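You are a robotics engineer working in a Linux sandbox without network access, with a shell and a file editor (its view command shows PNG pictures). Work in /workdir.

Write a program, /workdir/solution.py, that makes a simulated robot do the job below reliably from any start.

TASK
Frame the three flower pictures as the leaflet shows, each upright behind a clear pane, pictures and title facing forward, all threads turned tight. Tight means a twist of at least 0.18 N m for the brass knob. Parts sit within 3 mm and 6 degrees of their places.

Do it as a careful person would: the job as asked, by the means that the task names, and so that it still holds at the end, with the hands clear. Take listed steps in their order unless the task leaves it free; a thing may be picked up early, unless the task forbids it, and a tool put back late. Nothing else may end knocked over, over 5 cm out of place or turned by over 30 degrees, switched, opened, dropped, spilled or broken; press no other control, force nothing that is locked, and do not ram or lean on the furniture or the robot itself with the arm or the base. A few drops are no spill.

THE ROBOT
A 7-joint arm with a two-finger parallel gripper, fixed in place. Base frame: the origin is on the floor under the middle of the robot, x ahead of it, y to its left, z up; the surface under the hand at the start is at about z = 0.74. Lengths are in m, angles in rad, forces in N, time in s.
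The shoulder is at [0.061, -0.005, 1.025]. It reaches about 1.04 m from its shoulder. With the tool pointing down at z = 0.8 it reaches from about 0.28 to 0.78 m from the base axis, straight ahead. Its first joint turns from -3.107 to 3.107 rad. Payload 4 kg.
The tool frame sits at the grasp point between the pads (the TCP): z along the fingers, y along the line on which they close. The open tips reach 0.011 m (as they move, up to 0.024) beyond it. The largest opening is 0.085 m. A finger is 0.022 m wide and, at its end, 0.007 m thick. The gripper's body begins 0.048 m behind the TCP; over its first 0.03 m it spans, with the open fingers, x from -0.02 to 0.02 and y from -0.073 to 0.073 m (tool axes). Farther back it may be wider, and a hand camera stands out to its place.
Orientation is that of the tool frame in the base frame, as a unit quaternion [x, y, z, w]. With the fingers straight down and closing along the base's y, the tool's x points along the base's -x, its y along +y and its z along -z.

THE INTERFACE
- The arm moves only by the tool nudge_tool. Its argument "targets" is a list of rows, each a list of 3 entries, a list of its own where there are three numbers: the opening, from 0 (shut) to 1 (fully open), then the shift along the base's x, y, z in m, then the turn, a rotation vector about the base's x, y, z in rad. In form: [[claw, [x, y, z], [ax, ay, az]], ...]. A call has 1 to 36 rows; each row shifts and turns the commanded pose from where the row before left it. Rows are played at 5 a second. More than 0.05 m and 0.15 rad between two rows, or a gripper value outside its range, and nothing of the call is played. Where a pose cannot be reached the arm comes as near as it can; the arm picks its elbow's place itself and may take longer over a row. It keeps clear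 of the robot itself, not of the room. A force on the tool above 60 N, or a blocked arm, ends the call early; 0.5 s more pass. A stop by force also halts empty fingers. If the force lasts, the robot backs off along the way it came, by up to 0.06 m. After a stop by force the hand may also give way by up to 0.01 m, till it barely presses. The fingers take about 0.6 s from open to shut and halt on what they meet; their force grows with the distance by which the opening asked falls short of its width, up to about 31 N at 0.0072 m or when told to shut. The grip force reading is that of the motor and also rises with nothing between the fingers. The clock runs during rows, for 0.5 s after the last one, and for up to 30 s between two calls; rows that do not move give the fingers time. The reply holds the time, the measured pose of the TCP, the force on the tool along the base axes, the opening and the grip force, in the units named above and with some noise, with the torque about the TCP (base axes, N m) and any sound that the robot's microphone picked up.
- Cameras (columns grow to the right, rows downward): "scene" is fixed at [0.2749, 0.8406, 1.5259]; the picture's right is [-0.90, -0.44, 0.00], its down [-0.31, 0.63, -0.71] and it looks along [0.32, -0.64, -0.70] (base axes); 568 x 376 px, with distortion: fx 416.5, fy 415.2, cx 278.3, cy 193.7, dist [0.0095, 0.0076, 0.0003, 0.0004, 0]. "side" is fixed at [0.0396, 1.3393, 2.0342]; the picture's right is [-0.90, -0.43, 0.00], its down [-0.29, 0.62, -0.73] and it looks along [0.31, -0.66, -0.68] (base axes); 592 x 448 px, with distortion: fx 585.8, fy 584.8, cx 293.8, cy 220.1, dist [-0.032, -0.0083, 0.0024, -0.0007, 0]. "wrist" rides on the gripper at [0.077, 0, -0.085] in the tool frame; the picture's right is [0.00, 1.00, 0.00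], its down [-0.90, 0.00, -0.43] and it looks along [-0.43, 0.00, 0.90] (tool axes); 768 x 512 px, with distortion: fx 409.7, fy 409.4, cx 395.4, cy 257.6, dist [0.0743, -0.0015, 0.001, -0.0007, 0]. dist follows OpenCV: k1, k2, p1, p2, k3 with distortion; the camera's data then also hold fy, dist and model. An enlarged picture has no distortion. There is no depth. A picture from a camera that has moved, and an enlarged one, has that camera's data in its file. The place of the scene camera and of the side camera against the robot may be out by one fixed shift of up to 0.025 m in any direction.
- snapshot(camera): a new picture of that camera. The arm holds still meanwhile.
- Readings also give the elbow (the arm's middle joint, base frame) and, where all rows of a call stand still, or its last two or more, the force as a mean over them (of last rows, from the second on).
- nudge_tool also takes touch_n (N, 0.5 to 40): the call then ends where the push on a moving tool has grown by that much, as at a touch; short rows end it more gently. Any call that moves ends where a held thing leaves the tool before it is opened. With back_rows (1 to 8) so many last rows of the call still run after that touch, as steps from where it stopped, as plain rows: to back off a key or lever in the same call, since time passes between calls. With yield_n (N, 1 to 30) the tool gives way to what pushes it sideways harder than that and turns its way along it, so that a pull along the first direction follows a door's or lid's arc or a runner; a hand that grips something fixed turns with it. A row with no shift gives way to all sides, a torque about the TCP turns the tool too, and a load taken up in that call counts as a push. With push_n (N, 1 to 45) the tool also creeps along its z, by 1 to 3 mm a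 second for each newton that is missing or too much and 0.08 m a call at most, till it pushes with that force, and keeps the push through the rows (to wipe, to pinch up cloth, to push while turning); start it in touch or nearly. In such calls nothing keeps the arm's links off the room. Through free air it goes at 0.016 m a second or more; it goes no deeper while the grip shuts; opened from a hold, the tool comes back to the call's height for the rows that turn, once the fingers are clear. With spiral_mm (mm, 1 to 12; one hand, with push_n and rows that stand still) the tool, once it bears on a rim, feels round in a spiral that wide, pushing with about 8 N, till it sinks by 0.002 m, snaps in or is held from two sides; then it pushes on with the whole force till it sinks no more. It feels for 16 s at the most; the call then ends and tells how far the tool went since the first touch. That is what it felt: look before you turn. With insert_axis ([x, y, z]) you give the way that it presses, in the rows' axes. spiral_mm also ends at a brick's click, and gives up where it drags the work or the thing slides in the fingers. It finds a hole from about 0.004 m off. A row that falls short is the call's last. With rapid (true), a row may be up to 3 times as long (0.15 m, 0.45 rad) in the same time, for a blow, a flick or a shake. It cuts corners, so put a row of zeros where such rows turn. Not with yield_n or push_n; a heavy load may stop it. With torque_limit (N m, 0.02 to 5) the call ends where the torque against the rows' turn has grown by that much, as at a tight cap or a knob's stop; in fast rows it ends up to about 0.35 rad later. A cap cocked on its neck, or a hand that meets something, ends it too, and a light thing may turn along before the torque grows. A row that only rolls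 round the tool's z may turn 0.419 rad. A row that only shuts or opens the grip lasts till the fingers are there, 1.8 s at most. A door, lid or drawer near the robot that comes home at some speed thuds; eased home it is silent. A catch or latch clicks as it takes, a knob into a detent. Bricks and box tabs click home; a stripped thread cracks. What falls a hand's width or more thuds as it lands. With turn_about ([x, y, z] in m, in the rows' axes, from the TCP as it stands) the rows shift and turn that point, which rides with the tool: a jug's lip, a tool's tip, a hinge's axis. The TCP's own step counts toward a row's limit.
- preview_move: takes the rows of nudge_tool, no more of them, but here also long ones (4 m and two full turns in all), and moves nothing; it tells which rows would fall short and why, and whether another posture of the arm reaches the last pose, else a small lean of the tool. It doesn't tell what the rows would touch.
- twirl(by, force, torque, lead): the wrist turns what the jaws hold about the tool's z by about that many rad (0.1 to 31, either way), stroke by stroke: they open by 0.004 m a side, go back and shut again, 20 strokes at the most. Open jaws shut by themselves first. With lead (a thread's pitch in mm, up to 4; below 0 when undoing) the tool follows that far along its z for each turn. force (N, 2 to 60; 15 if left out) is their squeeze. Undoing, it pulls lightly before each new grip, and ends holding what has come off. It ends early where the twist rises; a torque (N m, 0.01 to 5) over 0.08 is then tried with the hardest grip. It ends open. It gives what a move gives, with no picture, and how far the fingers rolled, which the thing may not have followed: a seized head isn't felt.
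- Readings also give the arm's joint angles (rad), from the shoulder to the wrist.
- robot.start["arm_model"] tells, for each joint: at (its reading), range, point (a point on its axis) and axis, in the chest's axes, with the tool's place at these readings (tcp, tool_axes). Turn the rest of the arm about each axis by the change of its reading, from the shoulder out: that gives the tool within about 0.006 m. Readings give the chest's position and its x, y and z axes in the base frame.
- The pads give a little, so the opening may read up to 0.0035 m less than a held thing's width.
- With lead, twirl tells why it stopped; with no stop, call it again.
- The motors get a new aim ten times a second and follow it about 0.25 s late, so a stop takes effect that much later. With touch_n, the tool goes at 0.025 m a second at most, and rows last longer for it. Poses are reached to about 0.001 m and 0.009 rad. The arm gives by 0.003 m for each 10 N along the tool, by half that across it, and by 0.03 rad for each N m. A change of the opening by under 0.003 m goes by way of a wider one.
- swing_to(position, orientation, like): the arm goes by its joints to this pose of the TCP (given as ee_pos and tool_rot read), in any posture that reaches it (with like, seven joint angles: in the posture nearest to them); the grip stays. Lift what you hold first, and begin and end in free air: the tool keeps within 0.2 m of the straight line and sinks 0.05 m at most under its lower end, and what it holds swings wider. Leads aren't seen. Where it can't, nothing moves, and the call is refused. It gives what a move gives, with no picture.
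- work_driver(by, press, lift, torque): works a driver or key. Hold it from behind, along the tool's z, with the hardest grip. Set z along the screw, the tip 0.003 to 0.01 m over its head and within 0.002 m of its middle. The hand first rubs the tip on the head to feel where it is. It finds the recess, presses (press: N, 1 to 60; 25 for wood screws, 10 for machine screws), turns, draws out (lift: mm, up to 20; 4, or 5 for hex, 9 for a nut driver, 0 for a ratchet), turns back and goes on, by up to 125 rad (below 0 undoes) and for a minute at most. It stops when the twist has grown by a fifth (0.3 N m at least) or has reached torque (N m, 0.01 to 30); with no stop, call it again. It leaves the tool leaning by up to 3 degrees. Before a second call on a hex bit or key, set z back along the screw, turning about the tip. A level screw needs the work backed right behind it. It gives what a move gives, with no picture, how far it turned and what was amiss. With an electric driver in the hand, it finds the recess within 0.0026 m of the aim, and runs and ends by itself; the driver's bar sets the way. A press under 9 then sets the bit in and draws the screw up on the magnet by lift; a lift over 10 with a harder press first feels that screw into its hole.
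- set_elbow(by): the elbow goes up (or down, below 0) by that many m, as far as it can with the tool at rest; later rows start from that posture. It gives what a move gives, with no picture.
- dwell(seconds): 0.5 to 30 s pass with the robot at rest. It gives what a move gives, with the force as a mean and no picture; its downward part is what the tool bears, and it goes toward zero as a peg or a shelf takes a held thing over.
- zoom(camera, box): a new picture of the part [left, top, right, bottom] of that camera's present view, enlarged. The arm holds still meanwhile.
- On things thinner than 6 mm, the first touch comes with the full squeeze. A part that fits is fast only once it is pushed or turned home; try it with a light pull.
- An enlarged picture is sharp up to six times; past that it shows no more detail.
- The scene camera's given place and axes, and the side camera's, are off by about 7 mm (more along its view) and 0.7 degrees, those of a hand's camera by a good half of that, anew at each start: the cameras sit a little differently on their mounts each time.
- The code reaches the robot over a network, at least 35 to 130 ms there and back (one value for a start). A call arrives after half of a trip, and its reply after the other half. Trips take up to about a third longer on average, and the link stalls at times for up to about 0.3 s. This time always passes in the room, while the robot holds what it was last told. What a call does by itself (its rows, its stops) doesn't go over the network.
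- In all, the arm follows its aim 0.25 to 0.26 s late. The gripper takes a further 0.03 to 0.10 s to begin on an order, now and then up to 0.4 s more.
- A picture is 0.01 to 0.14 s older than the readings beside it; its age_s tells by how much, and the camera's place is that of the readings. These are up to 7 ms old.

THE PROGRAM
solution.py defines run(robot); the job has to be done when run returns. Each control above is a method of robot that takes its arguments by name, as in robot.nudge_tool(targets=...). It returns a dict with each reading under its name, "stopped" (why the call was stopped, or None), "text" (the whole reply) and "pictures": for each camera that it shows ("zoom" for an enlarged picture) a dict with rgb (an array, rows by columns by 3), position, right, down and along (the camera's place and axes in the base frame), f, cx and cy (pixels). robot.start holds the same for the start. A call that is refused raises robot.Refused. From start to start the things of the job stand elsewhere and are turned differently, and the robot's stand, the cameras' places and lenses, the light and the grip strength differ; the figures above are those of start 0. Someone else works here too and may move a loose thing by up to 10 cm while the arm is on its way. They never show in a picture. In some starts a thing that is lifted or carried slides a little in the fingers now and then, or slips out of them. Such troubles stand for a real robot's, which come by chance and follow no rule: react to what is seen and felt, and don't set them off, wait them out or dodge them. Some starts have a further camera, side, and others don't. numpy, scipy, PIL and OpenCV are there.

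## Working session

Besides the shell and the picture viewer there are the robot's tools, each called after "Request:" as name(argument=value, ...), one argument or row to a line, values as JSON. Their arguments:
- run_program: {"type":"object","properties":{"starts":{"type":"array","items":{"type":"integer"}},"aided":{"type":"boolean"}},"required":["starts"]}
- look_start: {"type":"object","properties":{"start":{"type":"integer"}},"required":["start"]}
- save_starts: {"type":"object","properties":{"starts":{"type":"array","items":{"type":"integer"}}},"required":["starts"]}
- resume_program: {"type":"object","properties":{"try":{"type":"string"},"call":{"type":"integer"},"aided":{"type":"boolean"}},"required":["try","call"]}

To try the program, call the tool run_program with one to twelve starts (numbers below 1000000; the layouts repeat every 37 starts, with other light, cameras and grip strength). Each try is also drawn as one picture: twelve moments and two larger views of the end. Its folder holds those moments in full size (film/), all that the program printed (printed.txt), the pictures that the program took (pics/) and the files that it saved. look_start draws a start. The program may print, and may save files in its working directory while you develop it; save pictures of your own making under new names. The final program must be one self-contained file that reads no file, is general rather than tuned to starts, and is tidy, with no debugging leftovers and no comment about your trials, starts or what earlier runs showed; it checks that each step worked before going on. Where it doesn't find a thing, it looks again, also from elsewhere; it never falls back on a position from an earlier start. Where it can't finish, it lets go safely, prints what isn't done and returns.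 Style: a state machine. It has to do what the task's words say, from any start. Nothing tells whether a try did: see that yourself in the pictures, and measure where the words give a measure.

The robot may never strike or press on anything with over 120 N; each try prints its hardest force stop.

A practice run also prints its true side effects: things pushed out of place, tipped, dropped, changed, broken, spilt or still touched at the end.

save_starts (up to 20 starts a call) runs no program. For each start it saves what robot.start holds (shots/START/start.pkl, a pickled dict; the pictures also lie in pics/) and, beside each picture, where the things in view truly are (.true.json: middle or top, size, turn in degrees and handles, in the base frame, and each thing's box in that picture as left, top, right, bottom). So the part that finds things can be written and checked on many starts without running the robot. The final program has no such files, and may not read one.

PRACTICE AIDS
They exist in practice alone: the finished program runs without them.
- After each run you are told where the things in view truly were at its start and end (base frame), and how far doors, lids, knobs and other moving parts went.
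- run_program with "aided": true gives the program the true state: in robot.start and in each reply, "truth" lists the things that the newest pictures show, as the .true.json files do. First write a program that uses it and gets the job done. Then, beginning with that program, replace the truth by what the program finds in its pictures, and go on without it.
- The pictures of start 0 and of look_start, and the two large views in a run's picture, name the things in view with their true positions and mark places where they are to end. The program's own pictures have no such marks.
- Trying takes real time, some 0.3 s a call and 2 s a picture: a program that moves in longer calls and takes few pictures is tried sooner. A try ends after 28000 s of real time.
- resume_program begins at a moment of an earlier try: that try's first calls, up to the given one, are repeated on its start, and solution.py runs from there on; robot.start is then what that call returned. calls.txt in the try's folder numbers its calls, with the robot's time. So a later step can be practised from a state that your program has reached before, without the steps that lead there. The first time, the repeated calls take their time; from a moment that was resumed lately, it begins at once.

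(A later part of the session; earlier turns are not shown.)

View /workdir/pics/m.png

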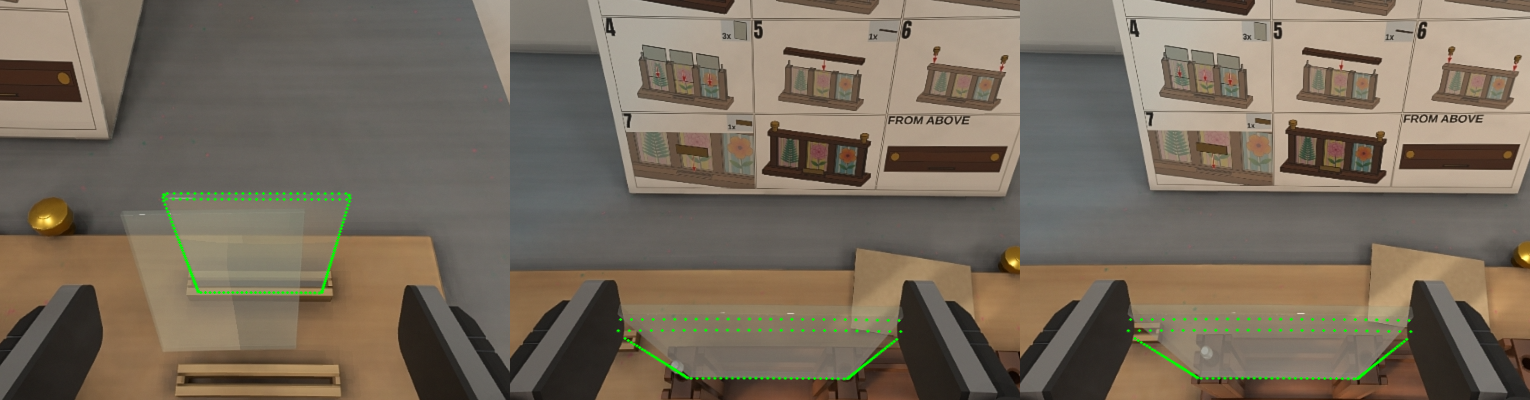

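```bash
cd /workdir && wc -l src/*.py dev/*.py | tail -80 && cat src/a_geometry.py src/b_shapes.py
```

```text
   178 src/a_geometry.py
   227 src/b_shapes.py
   278 src/c_vision.py
   246 src/d_arm.py
   476 src/e_room.py
   250 src/f_plan.py
   605 src/g_job.py
    93 dev/base.py
    18 dev/dls.py
    31 dev/drops.py
    22 dev/e1.py
    29 dev/e2.py
    28 dev/e3.py
    25 dev/e4.py
     4 dev/ed.py
    16 dev/exp_swing.py
    16 dev/fake.py
    94 dev/geo.py
    42 dev/harness.py
    67 dev/k1.py
    38 dev/k2.py
    50 dev/lib.py
    11 dev/mont.py
    29 dev/run1.py
    35 dev/run2.py
    15 dev/truth.py
    52 dev/x1.py
  2975 total
"""Builds the standing frame: posts, pictures, panes, top rail, knobs and title plate.

Poses are 4 x 4 matrices in the base frame unless said otherwise. The foot's frame has its origin
under the middle of its row of rods, x to the back, y to the left and z up. The board's frame is
that of the foot where the foot belongs, and a part's frame has these same axes when the part sits
in its place.
"""
import copy
import functools
import itertools
from collections import Counter
from dataclasses import dataclass, replace

import cv2
import numpy as np
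from scipy.spatial.transform import Rotation

X, Y, Z = np.eye(3)


# ---------------------------------------------------------------------------------- poses

def unit(v):
    return v / np.maximum(np.linalg.norm(v, axis=-1, keepdims=True), 1e-12)


def pose(position=(0, 0, 0), rotation=None):
    matrix = np.eye(4)
    matrix[:3, 3] = position
    if rotation is not None:
        matrix[:3, :3] = rotation
    return matrix


def rotation_of(vector):
    return cv2.Rodrigues(np.asarray(vector, float))[0]


def turn(axis, degrees):
    return pose(rotation=rotation_of(np.radians(degrees) * axis))


def twist(six):
    return pose(six[:3], rotation_of(six[3:]))


def inverse(a):
    return pose(-a[:3, :3].T @ a[:3, 3], a[:3, :3].T)


def apply(a, points):
    return points @ a[:3, :3].T + a[:3, 3]


def shifted(a, by):
    return pose(a[:3, 3] + by, a[:3, :3])


def turn_between(a, b):
    return Rotation.from_matrix(b[:3, :3] @ a[:3, :3].T).as_rotvec()


def distance(a, b):
    return float(np.linalg.norm(b[:3, 3] - a[:3, 3]))


def angle(a, b):
    return float(np.linalg.norm(turn_between(a, b)))


# ---------------------------------------------------------------------------------- boxes

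@dataclass
class Boxes:
    """Oriented boxes: middles (n, 3), axes in columns (n, 3, 3) and half sizes (n, 3)."""
    middle: np.ndarray
    axes: np.ndarray
    half: np.ndarray

    @staticmethod
    def spanning(*spans):
        """From (x0, x1, y0, y1, z0, z1) for each box."""
        s = np.array(spans, float).reshape(-1, 3, 2)
        return Boxes(s.mean(2), np.tile(np.eye(3), (len(s), 1, 1)), np.abs(s[..., 1] - s[..., 0]) / 2)

    @staticmethod
    def of_size(size):
        return Boxes(np.zeros((1, 3)), np.eye(3)[None], np.array([size]) / 2)

    def __add__(self, other):
        return Boxes(np.vstack([self.middle, other.middle]), np.vstack([self.axes, other.axes]),
                     np.vstack([self.half, other.half]))

    def __getitem__(self, which):
        return Boxes(self.middle[which], self.axes[which], self.half[which])

    def at(self, poses):
        """The boxes moved to a pose, or to each of several."""
        a = np.reshape(poses, (-1, 1, 4, 4))
        middle = (a[..., :3, :3] @ self.middle[..., None])[..., 0] + a[..., :3, 3]
        return Boxes(middle.reshape(-1, 3), (a[..., :3, :3] @ self.axes).reshape(-1, 3, 3), np.tile(self.half, (len(a), 1)))

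    def grown(self, by):
        return Boxes(self.middle, self.axes, np.maximum(self.half + by, 1e-4))

    def corners(self):
        signs = np.array(list(itertools.product((-1, 1), repeat=3)))
        return self.middle[:, None] + np.einsum("nij,nkj->nki", self.axes, signs * self.half[:, None])

    def apart_from(self, where):
        """Without the box that has its middle at this pose."""
        return self[np.linalg.norm(self.middle - where[:3, 3], axis=1) > 0.002]

    def hold(self, points):
        """Which points lie inside a box."""
        local = np.einsum("nij,nki->nkj", self.axes, points - self.middle[:, None])
        return np.any(np.all(np.abs(local) < self.half[:, None], axis=2), axis=0)

    def hide(self, eye, points):
        """Which points lie behind or inside a box, seen from the eye."""
        starts = np.einsum("nij,ni->nj", self.axes, eye - self.middle)[..., None]
        rays = self.axes.transpose(0, 2, 1) @ (points - eye).T + 1e-12
        middles, halves = -starts / rays, self.half[..., None] / np.abs(rays)
        enter, leave = (middles - halves).max(1), (middles + halves).min(1)
        return np.any((enter < leave) & (enter < 1) & (enter > 0), axis=0)

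    def gap(self, other, most=0.03):
        """The least gap to other boxes, up to most, by separating axes; below 0 where they overlap."""
        offset = other.middle[None] - self.middle[:, None]
        mine, theirs = (np.einsum("nij,nj->ni", np.abs(b.axes), b.half) for b in (self, other))
        i, j = np.nonzero((np.abs(offset) - mine[:, None] - theirs).max(2) < most)
        if len(i) == 0:
            return most
        a, b = self.axes[i].transpose(0, 2, 1), other.axes[j].transpose(0, 2, 1)
        across = a[:, :, None, [1, 2, 0]] * b[:, None, :, [2, 0, 1]] - a[:, :, None, [2, 0, 1]] * b[:, None, :, [1, 2, 0]]
        axes = np.concatenate([a, b, unit(across.reshape(-1, 9, 3) + 1e-9)], 1)
        apart = np.abs(axes @ offset[i, j][..., None]) - np.abs(axes @ self.axes[i]) @ self.half[i][..., None] \
            - np.abs(axes @ other.axes[j]) @ other.half[j][..., None]
        return min(most, float(apart.max(1).min()))

    def clear_of(self, other, margin):
        return self.gap(other, margin) >= margin


NO_BOXES = Boxes.spanning()


# ---------------------------------------------------------------------------------- outlines
# An outline has one row for each point: place (3), tangent (3) and the radius by which a round
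# surface stands off that place, to the left or the right as seen.

def line(a, b, step=0.004, radius=0.0):
    a, b = np.array(a, float), np.array(b, float)
    count = max(2, round(np.linalg.norm(b - a) / step))
    points = a + (np.arange(count)[:, None] + 0.5) / count * (b - a)
    return np.c_[points, np.tile(unit(b - a), (count, 1)), np.full(count, radius)]


def circle(middle, radius, count=16):
    t = np.arange(count) * 2 * np.pi / count
    return np.c_[middle + radius * np.c_[np.cos(t), np.sin(t), 0 * t], -np.sin(t), np.cos(t), 0 * t, 0 * t]


def rectangle(x0, x1, y0, y1, z, step=0.004):
    corners = [(x0, y0, z), (x1, y0, z), (x1, y1, z), (x0, y1, z)]
    return np.vstack([line(corners[i - 1], corners[i], step) for i in range(4)])


def cuboid(size, step=0.004):
    x, y, z = np.array(size) / 2
    return np.vstack([rectangle(-x, x, -y, y, s * z, step) for s in (-1, 1)]
                     + [line((s * x, t * y, -z), (s * x, t * y, z), step) for s in (-1, 1) for t in (-1, 1)])


def cylinder(x, y, z0, z1, radius, step=0.004):
    return np.vstack([line((x, y, z0), (x, y, z1), step, s * radius) for s in (-1, 1)])


# ---------------------------------------------------------------------------------- the hand

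FULL_OPENING = 0.085
CAMERA = pose((0.0769, 0, -0.0845), np.column_stack([Y, unit(np.array([-0.902, 0, -0.431])),
                                                   unit(np.array([-0.431, 0, 0.902]))]))


def tip_reach(opening):
    """How far the finger tips stand beyond the TCP."""
    return np.sqrt(0.05715 ** 2 - (opening / 2 - 0.005) ** 2) - 0.0321


@functools.lru_cache(64)
def hand(opening, spare=0.0):
    """The gripper with its camera, in the tool frame, with room to spare round all but the finger tips."""
    tip, half, fingers, links = tip_reach(opening), opening / 2, [], []
    for s in (-1, 1):
        fingers += [(-0.011, 0.011, s * half, s * (half + 0.0075), tip - 0.038, tip),
                    (-0.009, 0.009, s * half, s * (half + 0.0135), tip - 0.040, tip - 0.007)]
        links += [(-0.020, 0.020, s * (half + 0.001 + spare), s * (half + 0.034), tip - 0.070, tip - 0.036)]
    knuckle = 0.062 + 0.165 * opening
    return Boxes.spanning(*fingers) + Boxes.spanning(
        *links, (-0.020, 0.020, -knuckle, knuckle, -0.100, -0.047),
        (-0.038, 0.038, -0.038, 0.038, -0.260, -0.075),
        (-0.055, -0.031, -0.017, 0.017, -0.124, -0.084),
        (0.066, 0.099, -0.022, 0.022, -0.137, -0.087),
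        (0.000, 0.079, -0.045, 0.045, -0.173, -0.137),
        (-0.055, 0.055, -0.055, 0.055, -0.370, -0.260)).grown(spare)


def finger_outline(opening):
    """The edges of the pads that the wrist camera sees, in the tool frame."""
    tip, half, lines = tip_reach(opening), opening / 2, []
    for s in (-1, 1):
        inner, outer = s * (half + 0.0015), s * (half + 0.0068)
        lines += [line((0.011, y, tip - 0.036), (0.011, y, tip - 0.008), 0.003) for y in (inner, outer)]
        lines += [line((x, inner + s * 0.001, z), (x, outer - s * 0.001, z), 0.0008)
                  for x, z in ((0.011, tip - 0.038), (0.0095, tip - 0.0015))]
        lines += [line((-0.011, s * half, tip - 0.02), (-0.011, s * half, tip - 0.006), 0.003),
                  line((-0.006, s * half, tip), (0.006, s * half, tip), 0.003)]
    return np.vstack(lines)


# ---------------------------------------------------------------------------------- board, foot and leaflet

@dataclass(eq=False)
class Shape:
    outline: np.ndarray
    solid: Boxes


def stand_spans(stands, half_length, height):
    return [(x - 0.008, x + 0.008, y - half_length, y + half_length, 0, height) for x, y in stands]


def tops(spans):
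    return np.vstack([rectangle(*span[:4], span[5]) for span in spans])


BOARD_SPAN = (-0.230, 0.110, -0.410, 0.410)
TABLE_LEVEL = -0.012
GROUND = Boxes.spanning((-0.8, 0.8, -1, 1, -0.2, TABLE_LEVEL), (*BOARD_SPAN, -0.1, 0))
TALL_STANDS = [(-0.18, 0.27), (-0.07, 0.34), (0.04, 0.26), (-0.04, -0.29), (0.015, -0.29), (0.07, -0.29)]
LOW_STANDS = [(-0.18, 0.10)]
STAND_SPANS = stand_spans(TALL_STANDS, 0.045, 0.014) + stand_spans(LOW_STANDS, 0.040, 0.007)
STANDS = Boxes.spanning(*STAND_SPANS)
BOARD_EDGE = rectangle(*BOARD_SPAN, -0.0003, 0.01)
BOARD = Shape(np.vstack([BOARD_EDGE, tops(STAND_SPANS)]), NO_BOXES)

FOOT_SPAN = (-0.0498, 0.0338, -0.1695, 0.1695)
ROD_Y, ROD_TOP, PIN_Y, PIN_TOP, ROD_RADIUS = 0.144, 0.158, 0.048, 0.090, 0.003
RODS = [(s * y, top) for s in (-1, 1) for y, top in ((ROD_Y, ROD_TOP), (PIN_Y, PIN_TOP))]
SLOT_X = -0.038
RIB_SPANS = [(s * 0.0157, s * 0.020, -0.16, 0.16, 0.02, 0.0257) for s in (-1, 1)] \
    + [(SLOT_X - 0.006, SLOT_X + 0.006, -0.04, 0.04, 0.02, 0.026)]
FOOT_BODY = Boxes.spanning((*FOOT_SPAN, 0, 0.02), *RIB_SPANS,
                           *[(-ROD_RADIUS, ROD_RADIUS, y - ROD_RADIUS, y + ROD_RADIUS, 0, top) for y, top in RODS])
PLAIN_FOOT = Shape(np.vstack([rectangle(*FOOT_SPAN, 0.019)]
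                             + [cylinder(0, y, 0.03, top - 0.01, ROD_RADIUS) for y, top in RODS]),
                   Boxes.spanning((*FOOT_SPAN, 0, 0.0188)))
FOOT = Shape(np.vstack([PLAIN_FOOT.outline, tops(RIB_SPANS)]
                       + [cylinder(0, y, top - 0.009, top - 0.002, ROD_RADIUS, 0.001) for y, top in RODS]
                       + [circle(np.array([0, y, top]), 0.002, 8) for y, top in RODS]), PLAIN_FOOT.solid)
PLAIN_FIXTURE = Shape(np.vstack([PLAIN_FOOT.outline, BOARD_EDGE]), FOOT.solid)
FIXTURE = Shape(np.vstack([FOOT.outline, BOARD.outline]), FOOT.solid)

LEAFLET_SPAN = (0.0, 0.297, -0.21, 0.21)    # x runs up the page from the middle of its lower edge
LEAFLET_LEAN = pose((0, 0, -0.005)) @ turn(Y, -60)
LEAFLET = Shape(rectangle(*LEAFLET_SPAN, 0, 0.01), Boxes.spanning((*LEAFLET_SPAN, -0.1, -0.001)))


# ---------------------------------------------------------------------------------- the parts

HALF_TURNS = [pose(), turn(Z, 180), turn(Y, 180), turn(X, 180)]


@dataclass(eq=False)
class Grasp:
    tool: np.ndarray        # the tool's pose in the part's frame
    width: float
    tilt: float             # degrees between the fingers and the part's down, above 0 with the camera on top
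    cost: float
    play: float = 0.016     # by which the fingers open wider than the part
    press: float = 0.0      # how much deeper the fingers go unless they touch what the part lies on

    @property
    def opening(self):
        return min(FULL_OPENING, self.width + self.play)


@dataclass(eq=False)
class Kind(Shape):
    name: str
    stuff: str
    size: np.ndarray
    grasps: list
    tilts: tuple            # pairs of tilt and cost for setting the part in; low where the camera sees its lower end
    alike: list             # the turns that leave the part as it is
    lies: list              # the turns in which it can lie on the board
    stands: list = ()       # where on the board it can stand in a slot instead
    slot_depth: float = 0.0
    fall: float = 0.0       # how far it may slide into its place when let go

    def tilt_cost(self, grasp):
        return np.interp(grasp.tilt, *zip(*self.tilts), left=np.inf, right=np.inf)

    @property
    def lower_end(self):
        return -self.size[2] / 2 * Z


def grasps_across(closing, width, points, depths=((0.007, 0.0), (0.003, 0.5))):
    """Grasps all round a closing axis: the pads reach by each depth beyond each point. Both come with a cost."""
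    grasps = []
    for degrees, side in itertools.product(range(-180, 180, 5), (1, -1)):
        rotation = turn(side * closing, degrees)[:3, :3] @ np.column_stack([np.cross(Z, side * closing),
                                                                            side * closing, -Z])
        tilt = round(np.degrees(np.arctan2(rotation[2, 0], -rotation[2, 2])))
        for (point, cost), (depth, extra) in itertools.product(points, depths):
            tool = pose(point - (tip_reach(width) - depth) * rotation[:, 2], rotation)
            grasps.append(Grasp(tool, width, tilt, cost + extra))
    return grasps


def block(name, stuff, size, outlines, **fields):
    return Kind(np.vstack(outlines), Boxes.of_size(size), name, stuff, np.array(size), **fields)


def sheet(name, stuff, width, height, margin=0.0, **fields):
    """A thin upright part, held by its side edges near the top. The print on its front leaves a margin."""
    outline = cuboid((0.003, width, height), 0.003)
    outline[outline[:, 0] < -0.00149, 1] *= 1 - 2 * margin / width
    ends = (1, -1) if len(fields["alike"]) > 1 else (1,)
    points = [(end * (height / 2 - down) * Z, cost) for end in ends
              for down, cost in ((0.005, 0), (0.001, 0.4), (-0.002, 0.9))]
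    return block(name, stuff, (0.003, width, height), [outline], grasps=grasps_across(Y, width, points, ((0.007, 0.0),)),
                 lies=[turn(Y, 90), turn(Y, -90)], **fields)


def knob():
    head, neck = 0.0126, 0.0075
    outline = np.vstack([circle(0.015 * Z, 0.006, 12), circle(0.0115 * Z, head, 24), circle(0.0025 * Z, head, 24),
                         circle(-0.015 * Z, neck), cylinder(0, 0, 0.0025, 0.0115, head, 0.003),
                         cylinder(0, 0, -0.015, -0.002, neck, 0.003)])
    spokes = Boxes.spanning(*[(-0.92 * r, 0.92 * r, -0.38 * r, 0.38 * r, z0, z1)
                              for r, z0, z1 in ((head, 0.0025, 0.0115), (neck, -0.015, 0.0145))])
    spins = [turn(Z, degrees) for degrees in range(0, 360, 30)]
    grasps = [Grasp(spin @ g.tool, g.width, g.tilt, g.cost) for spin in spins[:6]
              for g in grasps_across(Y, 0.025, [(0.006 * Z, 0)])]
    return Kind(outline, spokes.at([turn(Z, degrees) for degrees in (0, 45, 90, 135)]), "knob", "brass",
                np.array([0.025, 0.025, 0.030]), grasps, tilts=((-20, 1.5), (-10, 0.3), (0, 0), (10, 0.3), (20, 1.5)),
                alike=spins, lies=[pose(), turn(Y, 72)])


POST_POINTS = [(z * Z, cost) for z, cost in ((0.042, 0), (0.02, 0.3), (0, 0.5), (-0.02, 0.3), (-0.042, 0))]
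POST = block("post", "walnut", (0.028, 0.022, 0.114), alike=HALF_TURNS,
             lies=[pose(), turn(X, 90), turn(X, 90) @ turn(Z, 90)],
             grasps=grasps_across(Y, 0.022, POST_POINTS) + grasps_across(X, 0.028, POST_POINTS),
             tilts=((-50, 1.5), (-20, 0.7), (0, 0.2), (15, 0.2), (25, 0.8), (45, 0.8), (55, 0), (65, 0), (75, 0.8), (90, 2)),
             outlines=[cuboid((0.028, 0.014, 0.114), 0.002)] + [circle(s * 0.057 * Z, 0.0035) for s in (-1, 1)]
             + [line((x, y, -0.053), (x, y, 0.053), 0.003) for x in (-0.014, 0.014) for y in (-0.011, 0.011)])
TALL_SHEET = dict(width=0.081, height=0.112, stands=TALL_STANDS, slot_depth=0.014, fall=0.055,
                  tilts=((-45, 1.2), (-15, 0.6), (0, 0.4), (15, 0.2), (25, 0.2), (35, 1.5), (50, 1.5), (55, 0.2), (60, 0),
                         (70, 0.8), (90, 1.5)))
FERN, ROSE, POPPY = (sheet(f"{name} picture", "card", alike=[pose()], margin=margin, **TALL_SHEET)
                     for name, margin in (("fern", 0.0002), ("rose", 0.0002), ("poppy", 0.0006)))
PANE = sheet("pane", "acrylic", alike=HALF_TURNS, **TALL_SHEET)
PLATE = sheet("title plate", "brass", 0.070, 0.022, alike=[pose()], stands=LOW_STANDS, slot_depth=0.007,
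              tilts=((25, 2), (45, 0.5), (55, 0), (65, 0), (75, 1)))
RAIL = block("top rail", "walnut", (0.032, 0.324, 0.014), alike=HALF_TURNS[:2], lies=[pose()],
             grasps=grasps_across(X, 0.032, [((0, y, 0.003), 12 * abs(y)) for y in (0, -0.03, 0.03, -0.06, 0.06)],
                                  ((0.006, 0.0), (0.002, 0.2), (-0.002, 0.4), (-0.005, 1.0))),
             tilts=((-45, 3), (30, 3), (45, 1.5), (55, 0)),
             outlines=[cuboid((0.032, 0.324, 0.014), 0.003)] + [circle(np.array([0, s * ROD_Y, 0.007]), 0.0043) for s in (-1, 1)])
KNOB = knob()

# The pictures' fronts in 6 x 5 patches: warmth, then purple, from top to bottom and from one side to the middle.
FRONTS = {kind: np.take(front, (0, 1, 2, 1, 0), axis=2).transpose(1, 2, 0) / 10 for kind, front in (
    (FERN, (((-3, -4, -8), (-3, -5, -7), (-3, -6, -6), (-3, -6, -6), (-3, -6, -5), (-2, -4, -3)),
            ((2, 0, -7), (2, -2, -6), (2, -4, -4), (1, -5, -4), (0, -5, -2), (1, -2, -1)))),
    (ROSE, (((3, 0, -1), (4, -1, 0), (4, -1, 0), (4, 1, -1), (4, 2, 1), (3, 2, -3)),
            ((-3, 4, 7), (-3, 9, 10), (-3, 9, 10), (-4, 3, 7), (-5, -9, -3), (-3, -6, -4)))),
    (POPPY, (((-8, 2, 4), (-7, 8, 7), (-4, 9, 8), (-7, -2, 8), (-7, -6, -6), (-6, -7, -6)),
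             ((-2, -2, 0), (-1, 0, 5), (-2, 0, 6), (-2, -1, -1), (-2, -6, -2), (-1, -4, -4)))))}


@dataclass(eq=False)
class Place:
    """Where a part goes, in the foot's frame; entry is how far above it the part begins to engage."""
    kind: Kind
    pose: np.ndarray
    entry: float

    def seats(self, target, where):
        """Whether a part at this pose has gone in; a knob has once it sits on its thread."""
        return np.all(np.abs(where - target)[:3, 3] < (0.003, 0.003, 0.008 if self.kind is KNOB else 0.003))


BAYS = (0.096, 0.0, -0.096)     # from the viewer's left
PLACES = ([Place(POST, pose((0, y, 0.077)), top - 0.02) for y, top in sorted(RODS, reverse=True)]
          + [Place(kind, pose((0.0065, y, 0.076)), 0.114) for kind, y in zip((FERN, ROSE, POPPY), BAYS)]
          + [Place(PANE, pose((-0.0065, y, 0.076)), 0.114) for y in BAYS]
          + [Place(RAIL, pose((0, 0, 0.141)), ROD_TOP - 0.134)]
          + [Place(KNOB, pose((0, s * ROD_Y, 0.163)), ROD_TOP - 0.148) for s in (1, -1)]
          + [Place(PLATE, pose((SLOT_X, 0, 0.031)), 0.006)])
```

```bash
cd /workdir && cat src/c_vision.py src/d_arm.py
```

```text
# ---------------------------------------------------------------------------------- pictures

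class View:
    """A picture with its camera. Views of one camera share the array with its mounting error."""

    def __init__(self, picture, mount, opening=None):
        self.rgb = np.asarray(picture["rgb"])
        self.log = cv2.GaussianBlur(np.log(self.rgb.astype(np.float32) + 12), (0, 0), 0.7)
        self.layers = [self.log]    # an edge counts where it shows in each of them
        self.given = pose(picture["position"], np.column_stack([picture[k] for k in ("right", "down", "along")]))
        self.focal = np.array([picture["f"], picture.get("fy", picture["f"])])
        self.centre = np.array([picture["cx"], picture["cy"]])
        self.dist = picture.get("dist", np.zeros(5))
        self.size = np.array(self.rgb.shape[1::-1])
        self.mount = mount
        self.opening = opening      # of the fingers in a picture of the wrist camera

    @property
    def tool(self):
        return self.given @ inverse(CAMERA)

    @property
    def hand(self):
        return NO_BOXES if self.opening is None else hand(self.opening, 0.002).grown(0.0003).at(self.tool)

    @property
    def pose(self):
        return self.given @ twist(self.mount)

    @property
    def eye(self):
        return self.pose[:3, 3]

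    def edge_map(self):
        return EdgeMap(self)

    def pixels(self, local):
        """Where points given in the camera's frame show."""
        x, y = np.clip(local[:, :2] / np.maximum(local[:, 2:], 1e-3), -2, 2).T
        k1, k2, p1, p2, k3 = self.dist
        r = x * x + y * y
        scale = 1 + r * (k1 + r * (k2 + r * k3))
        return self.centre + self.focal * np.column_stack([x * scale + 2 * p1 * x * y + p2 * (r + 2 * x * x),
                                                           y * scale + 2 * p2 * x * y + p1 * (r + 2 * y * y)])

    def project(self, points):
        return self.pixels(apply(inverse(self.pose), points))

    def rays(self, pixels):
        """The directions in which these pixels look."""
        local = np.c_[(pixels - self.centre) / self.focal, np.ones(len(pixels))]
        for _ in range(5):
            local[:, :2] += (pixels - self.pixels(local)) / self.focal
        return local @ self.pose[:3, :3].T

    def inside(self, pixels, border=4):
        return np.all((pixels > border) & (pixels < self.size - 1 - border), axis=1)

    def moved_to(self, tool):
        """The wrist camera's view from another pose of the tool, for telling what it would show."""
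        view = copy.copy(self)
        view.given = tool @ CAMERA
        return view

    def joined(self, other):
        """The view with only those edges that the other has at the same pixels, as of a thing that rides with the camera."""
        view = copy.copy(self)
        view.layers = self.layers + other.layers
        return view

    def sees(self, points, boxes=NO_BOXES):
        seen = self.inside(self.project(points)) & ((points - self.eye) @ self.pose[:3, 2] > 0.02)
        seen[seen] = ~boxes.hide(self.eye, points[seen])
        return seen

    def cover(self, boxes):
        """The mask of the pixels that the boxes cover."""
        mask = np.zeros(self.rgb.shape[:2], np.uint8)
        local = apply(inverse(self.pose), boxes.corners())
        pixels = self.pixels(local[local[..., 2].min(1) > 0.005].reshape(-1, 3))
        for corners in np.round(pixels).astype(np.int32).reshape(-1, 8, 2):
            cv2.fillConvexPoly(mask, cv2.convexHull(corners), 1)
        return mask

    def sample(self, image, pixels):
        grid = pixels.astype(np.float32)
        return cv2.remap(image, grid[..., 0], grid[..., 1], cv2.INTER_LINEAR, borderMode=cv2.BORDER_REPLICATE)

    def edges_near(self, pixels, normals, reach):
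        """For each pixel, how far along its normal the best edge lies, and how strong it is."""
        steps = np.arange(-np.ceil(reach) - 1, np.ceil(reach) + 1.1, 0.5)
        across = pixels[:, None] + steps[:, None] * normals[:, None]
        along = (normals[:, ::-1] * (1, -1))[:, None]
        profile = np.array([sum(self.sample(layer, across + k * along) for k in range(-2, 3)) / 5 for layer in self.layers])
        slope = profile[:, :, 2:] - profile[:, :, :-2]
        grey = slope.mean(3, keepdims=True)
        strength = np.linalg.norm(grey + 2 * (slope - grey), axis=3).min(0)
        before, here, after = strength[:, :-2], strength[:, 1:-1], strength[:, 2:]
        merit = ((here > before) & (here >= after)) * here * np.exp(-(steps[2:-2] / reach) ** 2)
        best = (np.arange(len(pixels)), merit.argmax(1))
        before, here, after = before[best], here[best], after[best]
        offset = steps[2:-2][best[1]] + 0.25 * (before - after) / np.minimum(before - 2 * here + after, -1e-6)
        return offset, here * (merit[best] > 0)


DIRECTIONS = 12     # of edges in a picture that are told apart
UNSEEN = 0.3        # the support for an edge where a view does not show it


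def stroke(direction, half):
    """A small picture of a straight line through its middle."""
    image, reach = np.zeros((2 * half + 1,) * 2, np.uint8), half * np.array([np.cos(direction), np.sin(direction)])
    return cv2.line(image, *(np.round(half + s * reach).astype(int) for s in (-1, 1)), 1)


class EdgeMap:
    """The straight edges of one view, for a quick and rough test of many poses."""

    def __init__(self, view):
        self.view, covered = view, view.cover(view.hand.grown(0.002)) > 0
        image, strengths, crests = 2 * view.log - view.log.mean(2, keepdims=True), [], []
        rightward, downward = (cv2.Sobel(image, -1, dx, 1 - dx, scale=1 / 8) for dx in (1, 0))
        for direction in np.arange(DIRECTIONS) * np.pi / DIRECTIONS:
            along = np.float32(stroke(direction, 4))
            slope = cv2.filter2D(cv2.addWeighted(downward, np.cos(direction), rightward, -np.sin(direction), 0), -1, along / along.sum())
            strengths.append(cv2.sqrt(cv2.transform(slope * slope, np.ones((1, 3)))))
            crests.append(strengths[-1] >= cv2.dilate(strengths[-1], stroke(direction + np.pi / 2, 2)))
        strengths = np.array(strengths)
        strengths = np.clip(strengths / 0.04 - 0.2, 0, 1) * (crests & (strengths > 0.9 * strengths.max(0)))
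        self.maps = np.array([cv2.blur(cv2.dilate(layer, np.ones((5, 5))), (3, 3)) for layer in strengths])
        self.maps[:, covered] = self.maps[:, [0, -1]] = self.maps[:, :, [0, -1]] = UNSEEN
        finder = cv2.createLineSegmentDetector()
        found = [finder.detect(np.uint8(np.clip(128 + 200 * (tint - np.median(tint)), 0, 255)))[0]
                 for tint in np.moveaxis(view.log @ TINTS[:, :2] * (0.6, 1), 2, 0)]
        ends = np.vstack([np.empty((0, 2, 2))] + [pieces.reshape(-1, 2, 2) for pieces in found if pieces is not None])
        column, row = np.clip(ends.mean(1), 0, view.size - 1).astype(int).T
        self.pieces = ends[(np.linalg.norm(ends[:, 1] - ends[:, 0], axis=1) > 25) & ~covered[row, column]]

    def support(self, starts, stops):
        """From 0 to 1 for each straight line in space: how much of it lies on edges."""
        a, b = self.view.project(starts), self.view.project(stops)
        direction = np.round(np.arctan2(*(b - a).T[::-1]) * DIRECTIONS / np.pi).astype(int) % DIRECTIONS
        column, row = np.clip(a + np.linspace(0.08, 0.92, 8)[:, None, None] * (b - a) + 0.5, 0, self.view.size - 1).astype(int).T
        return self.maps[direction[:, None], row, column].mean(1)


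def edges_in_space(maps, levels, lengths, wanted):
    """Where between these levels the other views place each view's straight pieces: (support, start, stop), the best first."""
    found = []
    for edge_map in maps:
        eye, others = edge_map.view.eye, [other for other in maps if other is not edge_map]
        for rays in edge_map.view.rays(edge_map.pieces.reshape(-1, 2)).reshape(-1, 2, 3):
            starts, stops = eye + rays[:, None] * ((levels - eye[2]) / np.minimum(rays[:, 2:], -0.05))[..., None]
            spans = np.linalg.norm(starts[:, None] - stops, axis=2)
            i, j = np.nonzero((spans > lengths[0]) & (spans < lengths[1]) & wanted(starts)[:, None] & wanted(stops))
            if len(i):
                support = sum(other.support(starts[i], stops[j]) for other in others) / len(others)
                found.append((support.max(), starts[i[support.argmax()]], stops[j[support.argmax()]]))
    return sorted(found, key=lambda edge: -edge[0])


def sheets_along(size, start, stop):
    """The poses, finely spaced, of a sheet of this size that has the line from start to stop on one of its edges."""
    along, length, poses = unit(stop - start), np.linalg.norm(stop - start), []
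    level, rolls = unit(np.cross(Z + 0.01 * X, along)), np.radians(np.arange(0, 360, 3))[:, None]
    inward = np.cos(rolls) * level + np.sin(rolls) * np.cross(along, level)
    for side, other in ((1, 2), (2, 1)):
        sheets = np.tile(np.eye(4), (len(rolls), 1, 1))
        sheets[:, :3, side], sheets[:, :3, other], sheets[:, :3, 3] = along, inward, (start + stop + size[other] * inward) / 2
        sheets[:, :3, 0] = np.cross(sheets[:, :3, 1], sheets[:, :3, 2])
        slack = (size[side] - length) / 2 + 0.003
        poses += [pose(slide * along) @ sheets for slide in np.arange(-slack, slack + 0.002, 0.004)]
    return np.vstack(poses)


def sheet_corners(size, poses):
    return poses[:, None, :3, 3] + np.einsum("nij,kj->nki", poses[:, :3, :3], size / 2 * ((0, 1, 1), (0, 1, -1), (0, -1, -1), (0, -1, 1)))


def sheet_support(maps, size, poses):
    """From 0 to 1 for each pose of a sheet: how well all its four edges show."""
    corners = sheet_corners(size, poses)
    lines = corners.reshape(-1, 3), np.roll(corners, 1, axis=1).reshape(-1, 3)
    return np.sqrt(sum(edge_map.support(*lines) for edge_map in maps) / len(maps)).reshape(-1, 4).mean(1) ** 2


def visible_outline(view, outline, where, boxes):
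    """The outline's points that the view shows, with their normals in the picture and their size of a pixel."""
    points, tangents = apply(where, outline[:, :3]), outline[:, 3:6] @ where[:3, :3].T
    side = np.cross(tangents, unit(points - view.eye))
    points = points + outline[:, 6:] * unit(side)
    seen = view.sees(points, boxes) & (np.linalg.norm(side, axis=1) > 0.12)
    points, tangents = points[seen], tangents[seen]
    pixels = view.project(points)
    normals = unit(view.project(points + 1e-4 * tangents) - pixels)[:, ::-1] * (1, -1)
    return points, pixels, normals, (points - view.eye) @ view.pose[:3, 2] / view.focal[0]


def fit_outline(shape, start, views, spread, reaches, others=NO_BOXES, frame=None, mount_spread=0.0):
    """Moves a shape till its outline lies on the edges in the views.

    spread: how far it may be from start, as three shifts and three turns in frame (its own if
    left out). reaches: how far edges are looked for, in m, round by round. With mount_spread the
    mounting error of the views' camera is fitted too. Gives the pose and the share of the visible
    outline that lies on an edge, for that one of the shape's axes along which it is least.
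    """
    frame = start if frame is None else frame
    mount = views[0].mount
    scale = np.r_[spread, np.broadcast_to(mount_spread, 6)]
    state, first_mount, share = np.zeros(12), mount.copy(), 0.0

    def placed():
        return frame @ twist(state[:6] * scale[:6]) @ inverse(frame) @ start

    for reach in reaches:
        where = placed()
        boxes = others + shape.solid.grown(-0.0004).at(where)
        rows, misses, limits, found, holds = [], [], [], [], []
        sights = [(view, shape.outline, where, boxes + view.hand, 1) for view in views]
        if np.any(mount_spread):
            sights += [(view, finger_outline(view.opening), view.tool, NO_BOXES, 0)
                       for view in views if view.opening and view.opening > 0.02]
        for view, outline, at, blockers, moving in sights:
            points, pixels, normals, size = visible_outline(view, outline, at, blockers)
            if len(points) < 4:
                continue
            offset, strength = view.edges_near(pixels, normals, max(2.0, reach / np.median(size)))
            slope = np.column_stack([np.sum((view.project(points + 1e-5 * axis) - pixels) * normals, 1)
                                     for axis in (X, Y, Z)]) * size[:, None] / 1e-5
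            row = []
            for origin, sign in ((frame, moving), (view.pose, -1)):
                row += [sign * slope @ origin[:3, :3], sign * np.cross(points - origin[:3, 3], slope) @ origin[:3, :3]]
            rows.append(np.hstack(row) * scale)
            misses.append(offset * size)
            limits.append(np.maximum(size, 0.0005))
            found.append(strength > 0.035)
            holds.append(moving * (slope @ where[:3, :3]) ** 2)
        if not rows:
            return where, 0.0
        rows, misses, limits, found, holds = map(np.concatenate, (rows, misses, limits, found, holds))
        step = np.zeros(12)
        for softness in np.geomspace(reach, reach / 4, 6):
            left = misses - rows @ step
            weight = found / (1 + (left / np.maximum(softness, 0.4 * limits)) ** 2) ** 2 / (2 * limits) ** 2
            step = np.linalg.solve(rows.T @ (rows * weight[:, None]) + np.eye(12), rows.T @ (weight * misses) - state)
        state += step
        mount[:] = first_mount + state[6:] * scale[6:]
        on_edge = found & (np.abs(misses - rows @ step) < 1.2 * limits)
        share = float(np.min((on_edge @ holds + 4 * on_edge.mean()) / (holds.sum(0) + 4)))
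    return placed(), share


def best_share(shape, where, views, others):
    """The share of the outline that lies on edges, in the best of the views that show most of the shape."""
    points = apply(where, shape.outline[:, :3])
    return max((fit_outline(shape, where, [view], [0.0005] * 3 + [0] * 3, [0.001], others)[1]
                for view in views if view.sees(points, view.hand).mean() > 0.8), default=0.0)


TINTS = np.array([[1 / 3, 1, 1], [1 / 3, 0, -2], [1 / 3, -1, 1]], np.float32)   # log RGB to light, warmth, purple


def plane(frame, height, middle, reach, cell):
    """A grid of points on a level plane: rows run along the frame's x and columns along its y."""
    xs, ys = (m + cell * np.arange(-round(r / cell), round(r / cell) + 1) for m, r in zip(middle, reach))
    return apply(frame, np.stack(np.broadcast_arrays(xs[:, None], ys, height), -1))


def tints_at(view, points, blockers=NO_BOXES):
    """The tints that a view shows at a grid of points, and where it shows them."""
    pixels = view.project(points.reshape(-1, 3))
    seen = view.inside(pixels).reshape(points.shape[:-1])
    pixels = pixels.reshape(*points.shape[:-1], 2)
    seen &= view.sample(view.cover(view.hand.grown(0.002) + blockers), pixels) == 0
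    return view.sample(view.log, pixels) @ TINTS, seen & ((points - view.eye) @ view.pose[:3, 2] > 0)


# ---------------------------------------------------------------------------------- the arm

FORWARD = np.diag([1.0, -1.0, -1.0])    # fingers down, the camera on the side away from the robot

JOINT_AXES = np.array([Z, Y, -Z, Y, -Z, Y, -Z])
FULL_RANGE = np.array([3.0, 2.15, 3.0, 2.53, 3.0, 2.04, 3.05])
EASY_RANGE = np.array([2.2, 1.5, 1.4, 2.53, 2.4, 2.04, 3.0])
ALOFT_RANGE = np.array([(-1.3, 0.25, 0, 1.25, -2.4, -1.2, -2.6), (1.3, 0.25, 0, 1.25, 2.4, 1.2, 2.6)])


class Setback(Exception):
    """A step that did not work; the job looks again and tries anew."""


def berth(body, obstacles, *ends):
    """The gap to keep on a way between these poses."""
    gap = min(0.02, 0.7 * body.at(ends).gap(obstacles))
    return min(gap, 1.5 * gap - 0.0005)


class Arm:
    def __init__(self, robot):
        self.robot = robot
        self.read(robot.start)
        self.claw = self.opening
        self.mount = np.zeros(6)
        self.offsets = []
        self.last_view = None
        self.wary = False           # set once the arm has met something where it expected free air
        model, chest = robot.start["arm_model"], np.array(robot.start["chest position"])
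        shoulder, elbow, wrist = (np.array(model["point"][i]) for i in (1, 3, 5))
        self.shoulder = chest + np.array([*model["point"][0][:2], shoulder[2]])
        self.upper_arm, self.forearm = np.linalg.norm(elbow - shoulder), np.linalg.norm(wrist - elbow)
        self.hand_length = np.linalg.norm(model["tcp"] - wrist)
        self.lengths = (0, self.upper_arm, 0, self.forearm, 0, self.hand_length, 0)

    def read(self, reply):
        self.reply = reply
        self.pose = pose(reply["ee_pos"], Rotation.from_quat(reply["tool_rot"]).as_matrix())
        self.opening = float(np.clip(reply["opening"], 0, FULL_OPENING))
        return reply.get("stopped")

    def look(self):
        """A picture of the wrist camera, placed in the frame of the arm's own readings."""
        picture = self.robot.snapshot(camera="wrist")["pictures"]["wrist"]
        view = View(picture, self.mount, self.opening)
        self.offsets.append(self.pose[:3, 3] - view.tool[:3, 3])
        view.given = shifted(view.given, np.median(self.offsets, axis=0))
        self.last_view = view
        return view

    # The arm's joints and reach, to about a centimetre.

    @property
    def joints(self):
        return np.array(self.reply["joint angles"])

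    def links(self, joints):
        """The poses of the seven links' far ends, the last being the tool's."""
        poses = [pose(self.shoulder)]
        for by, axis, length in zip(joints + (0, 0, 0, 0, 0, 0, np.pi), JOINT_AXES, self.lengths):
            poses.append(poses[-1] @ twist(np.r_[0, 0, 0, by * axis]) @ pose(length * Z))
        return np.array(poses[1:])

    def postures(self, tool):
        """The two sets of joint angles that reach a pose with the elbow on top, the less wound one first."""
        wrist = tool[:3, 3] - self.hand_length * tool[:3, 2] - self.shoulder
        elbow = np.arccos(np.clip((wrist @ wrist - self.upper_arm ** 2 - self.forearm ** 2)
                                  / (2 * self.upper_arm * self.forearm), -1, 1))
        lean = np.arctan2(np.hypot(*wrist[:2]), wrist[2]) \
            - np.arctan2(self.forearm * np.sin(elbow), self.upper_arm + self.forearm * np.cos(elbow))
        joints = np.array([np.arctan2(wrist[1], wrist[0]), lean, 0, elbow, 0, 0, 0])
        rest = self.links(joints)[3, :3, :3].T @ tool[:3, :3]
        joints[4:] = -np.arctan2(rest[1, 2], rest[0, 2]), np.arccos(np.clip(rest[2, 2], -1, 1)), -np.arctan2(-rest[2, 1], rest[2, 0])
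        flipped = np.r_[joints[:4], joints[4:] * (1, -1, 1) - np.pi * np.sign(joints[4:]) * (1, 0, 1)]
        return sorted((joints, flipped), key=lambda option: np.max(np.abs(option[4:]) / EASY_RANGE[4:]))

    def winding(self, poses):
        """How far each joint would be wound in following these poses; the arm takes the least motion for each step."""
        joints, most = self.joints, np.zeros(7)
        for before, after in itertools.pairwise([self.pose, *poses]):
            step = np.r_[after[:3, 3] - before[:3, 3], turn_between(before, after)]
            count = int(np.linalg.norm(step * (5, 5, 5, 1, 1, 1)) / 0.08) + 1
            for _ in range(count):
                links = self.links(joints)
                axes = np.einsum("nij,nj->ni", links[:, :3, :3], JOINT_AXES)
                levers = links[-1, :3, 3] - np.vstack([self.shoulder, links[:-1, :3, 3]])
                joints = joints + np.linalg.lstsq(np.c_[np.cross(axes, levers), axes].T, step / count, rcond=None)[0]
            most = np.maximum(most, np.abs(joints))
        return most

    def strain(self, tools):
        """For an array of poses: about 0 where they are easy, more near the arm's limits, endless beyond them."""
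        wrist = tools[..., :3, 3] - self.hand_length * tools[..., :3, 2] - self.shoulder
        span, radius = np.linalg.norm(wrist, axis=-1), np.linalg.norm(wrist[..., :2], axis=-1)
        cosine = (span ** 2 + self.forearm ** 2 - self.upper_arm ** 2) / (2 * span * self.forearm)
        slope = (np.arctan2(wrist[..., 2], radius) - np.arccos(np.clip(cosine, -1, 1)))[..., None]
        outward = unit(wrist * (1, 1, 0))
        forearm = outward * np.cos(slope) + Z * np.sin(slope)
        bend = np.arccos(np.clip(np.sum(forearm * tools[..., :3, 2], -1), -1, 1))
        roll = np.arccos(np.clip(np.sum(tools[..., :3, 0] * unit(outward + Z), -1), -1, 1))
        longest = self.upper_arm + self.forearm
        margin = np.min([(span - 0.262) / 0.05, (longest - 0.012 - span) / 0.03, (radius - 0.22) / 0.05,
                         (1.92 - bend) / 0.3], axis=0)
        return np.where(margin > 0, np.clip(1 - margin, 0, 1) + 0.8 * np.clip(roll - 1.5, 0, None), np.inf)

    # Moves.

    def rows(self, poses, step=0.045, swing=0.14):
        rows, before = [], self.pose
        for after in poses:
            shift, spin = after[:3, 3] - before[:3, 3], turn_between(before, after)
            count = int(max(1, np.ceil(np.linalg.norm(shift) / step), np.ceil(np.linalg.norm(spin) / swing)))
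            rows += [self.row(shift / count, spin / count)] * count
            before = after
        return rows

    def row(self, shift=(0, 0, 0), spin=(0, 0, 0)):
        return [float(np.clip(self.claw / FULL_OPENING, 0, 1)), [float(v) for v in shift], [float(v) for v in spin]]

    def play(self, rows, **options):
        """Gives why the rows ended early, or None."""
        for first in range(0, len(rows), 36):
            stopped = self.read(self.robot.nudge_tool(targets=rows[first:first + 36], **options))
            if stopped:
                return stopped
        return None

    def can_follow(self, poses):
        picked = np.unique(np.linspace(0, len(poses) - 1, 36).round().astype(int))
        rows = self.rows([poses[i] for i in picked], step=4, swing=4)
        try:
            return "fall short" not in self.robot.preview_move(targets=rows)["text"]
        except self.robot.Refused:
            return False

    def go(self, poses, step=0.045):
        """Through free air, along straight lines, as far as the arm gets."""
        stopped = self.play(self.rows(poses, step) + [self.row()], **(dict(touch_n=15) if self.wary else {}))
        if stopped:
            self.wary |= "left the tool" not in stopped
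            raise Setback(f"the arm was {stopped}")

    def move(self, *poses, step=0.045):
        self.go(poses, step)
        self.expect(poses[-1])

    def expect(self, tool):
        if distance(self.pose, tool) > 0.008 or angle(self.pose, tool) > 0.06:
            raise Setback("the arm fell short")

    def aimed(self, tool, point):
        """The pose that puts a point of the tool frame where tool would; turns within the joints' play are left out."""
        if angle(self.pose, tool) > 0.012:
            return tool
        return shifted(self.pose, apply(tool, point) - apply(self.pose, point))

    def feel(self, tool, force, step=0.005, point=np.zeros(3)):
        """Goes slowly to a pose, and tells whether it met something on the way."""
        met = bool(self.play(self.rows([self.aimed(tool, point)], step), touch_n=force))
        if not met:
            self.expect(tool)
        return met

    def close_in(self, tool, back, stops, point=np.zeros(3)):
        """Feels towards tool from the direction back and aims anew at each stop, so that no joint has to reverse."""
        return any(self.feel(shifted(tool, stop * back), 6, point=point) for stop in stops)

    def grip(self, opening):
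        self.claw = opening
        self.play([self.row()] * 2)

    def roll(self, by, step=0.4, shift=np.zeros(3), **options):
        """Turns the tool about its own z; gives why that ended early, or None."""
        count = int(np.ceil(abs(by) / step))
        return self.play([self.row(shift / count, self.pose[:3, 2] * by / count)] * count, **options)

    @property
    def wrist_angle(self):
        return self.joints[6]

    def swing(self, goal):
        """Goes by the joints to these angles, in as few stages as the arm accepts, or as far as it does."""
        for stages in (1, 2, 4):
            try:
                for joints in np.linspace(self.joints, goal, stages + 1)[1:]:
                    tool = self.links(joints)[-1]
                    if self.read(self.robot.swing_to(position=tool[:3, 3].tolist(), like=joints.tolist(),
                                                     orientation=Rotation.from_matrix(tool[:3, :3]).as_quat().tolist())):
                        raise Setback("the arm was stopped while it swung round")
                return
            except self.robot.Refused:
                continue

    def rise(self, obstacles=NO_BOXES, load=NO_BOXES):
        """Raises the whole arm about the shoulder, till the hand and its load can swing above everything."""
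        body, height = self.body(load), 0.06 + np.linalg.norm(load.corners(), axis=2).max(initial=0)
        for lift in (0, 0.04, 0.08, 0.12):
            start = shifted(self.pose, lift * Z - self.shoulder)
            out = start[:3, 3]
            degrees = np.degrees(np.arcsin(min(0.9, height / np.linalg.norm(out))) - np.arcsin(unit(out)[2]))
            poses = [shifted(self.pose, up * Z) for up in np.arange(0.02, lift + 0.01, 0.02)]
            poses += [shifted(turn(unit(np.cross(out, Z)), by) @ start, self.shoulder) for by in np.arange(2, degrees + 2, 2)]
            if not poses:
                return
            if body.at(poses).clear_of(obstacles, berth(body, obstacles, self.pose)):
                self.go(poses[1::2] or poses)
                break
        if self.pose[2, 3] < self.shoulder[2] + height - 0.05:
            raise Setback("the arm cannot rise")

    def body(self, load):
        return hand(max(self.claw, self.opening)) + load

    def way(self, goal, joints, body, obstacles):
        """A low free way to goal along which the joints would turn evenly to these angles, as poses, or None."""
        start, margin = self.joints, berth(body, obstacles, self.pose, goal)
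        errors = [np.r_[end[:3, 3] - tool[:3, 3], turn_between(tool, end)]
                  for end, tool in ((self.pose, self.links(start)[-1]), (goal, self.links(joints)[-1]))]
        for rise, pull in sorted(itertools.product((0, 0.03, 0.06, 0.1, 0.15, 0.22), (0, 0.06, -0.06, 0.14)),
                                 key=lambda bend: bend[0] + abs(bend[1])):
            count = int(np.max(np.abs(joints - start) * (18, 16, 8, 16, 8, 10, 8)) + 50 * rise) + 2
            poses = []
            for s in np.linspace(0, 1, 2 * count + 1)[1:]:
                along = s * s * (3 - 2 * s) if rise else s
                tool, error = self.links(start + along * (joints - start))[-1], errors[0] + along * (errors[1] - errors[0])
                bend = 4 * s * (1 - s) * (rise * Z - pull * unit((tool[:3, 3] - self.shoulder) * (1, 1, 0)))
                poses.append(pose(tool[:3, 3] + error[:3] + bend, rotation_of(error[3:]) @ tool[:3, :3]))
            if np.isfinite(self.strain(np.array(poses))).all() and body.at(poses).clear_of(obstacles, margin):
                return poses[1::2]
        return None

    def travel(self, goal, obstacles, load=NO_BOXES, then=()):
        """Goes to goal round the obstacles, in a posture from which the poses in then can be followed."""
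        postures, limits = self.postures(goal), EASY_RANGE if load is NO_BOXES else np.minimum(EASY_RANGE + 0.25, FULL_RANGE)
        for fresh in (None, *postures, np.zeros(7)):
            if fresh is not None:
                limits = FULL_RANGE
                self.rise(obstacles, load)
                self.swing(np.clip(fresh, *ALOFT_RANGE))
                postures = sorted(postures, key=lambda joints: np.abs(joints - self.joints).sum())
            for joints in postures:
                way = self.way(goal, joints, self.body(load), obstacles)
                if way and np.all(self.winding([*way, *then]) < limits) and self.can_follow([*way, *then]):
                    return self.move(*way)
        raise Setback("there is no way for the arm")
```

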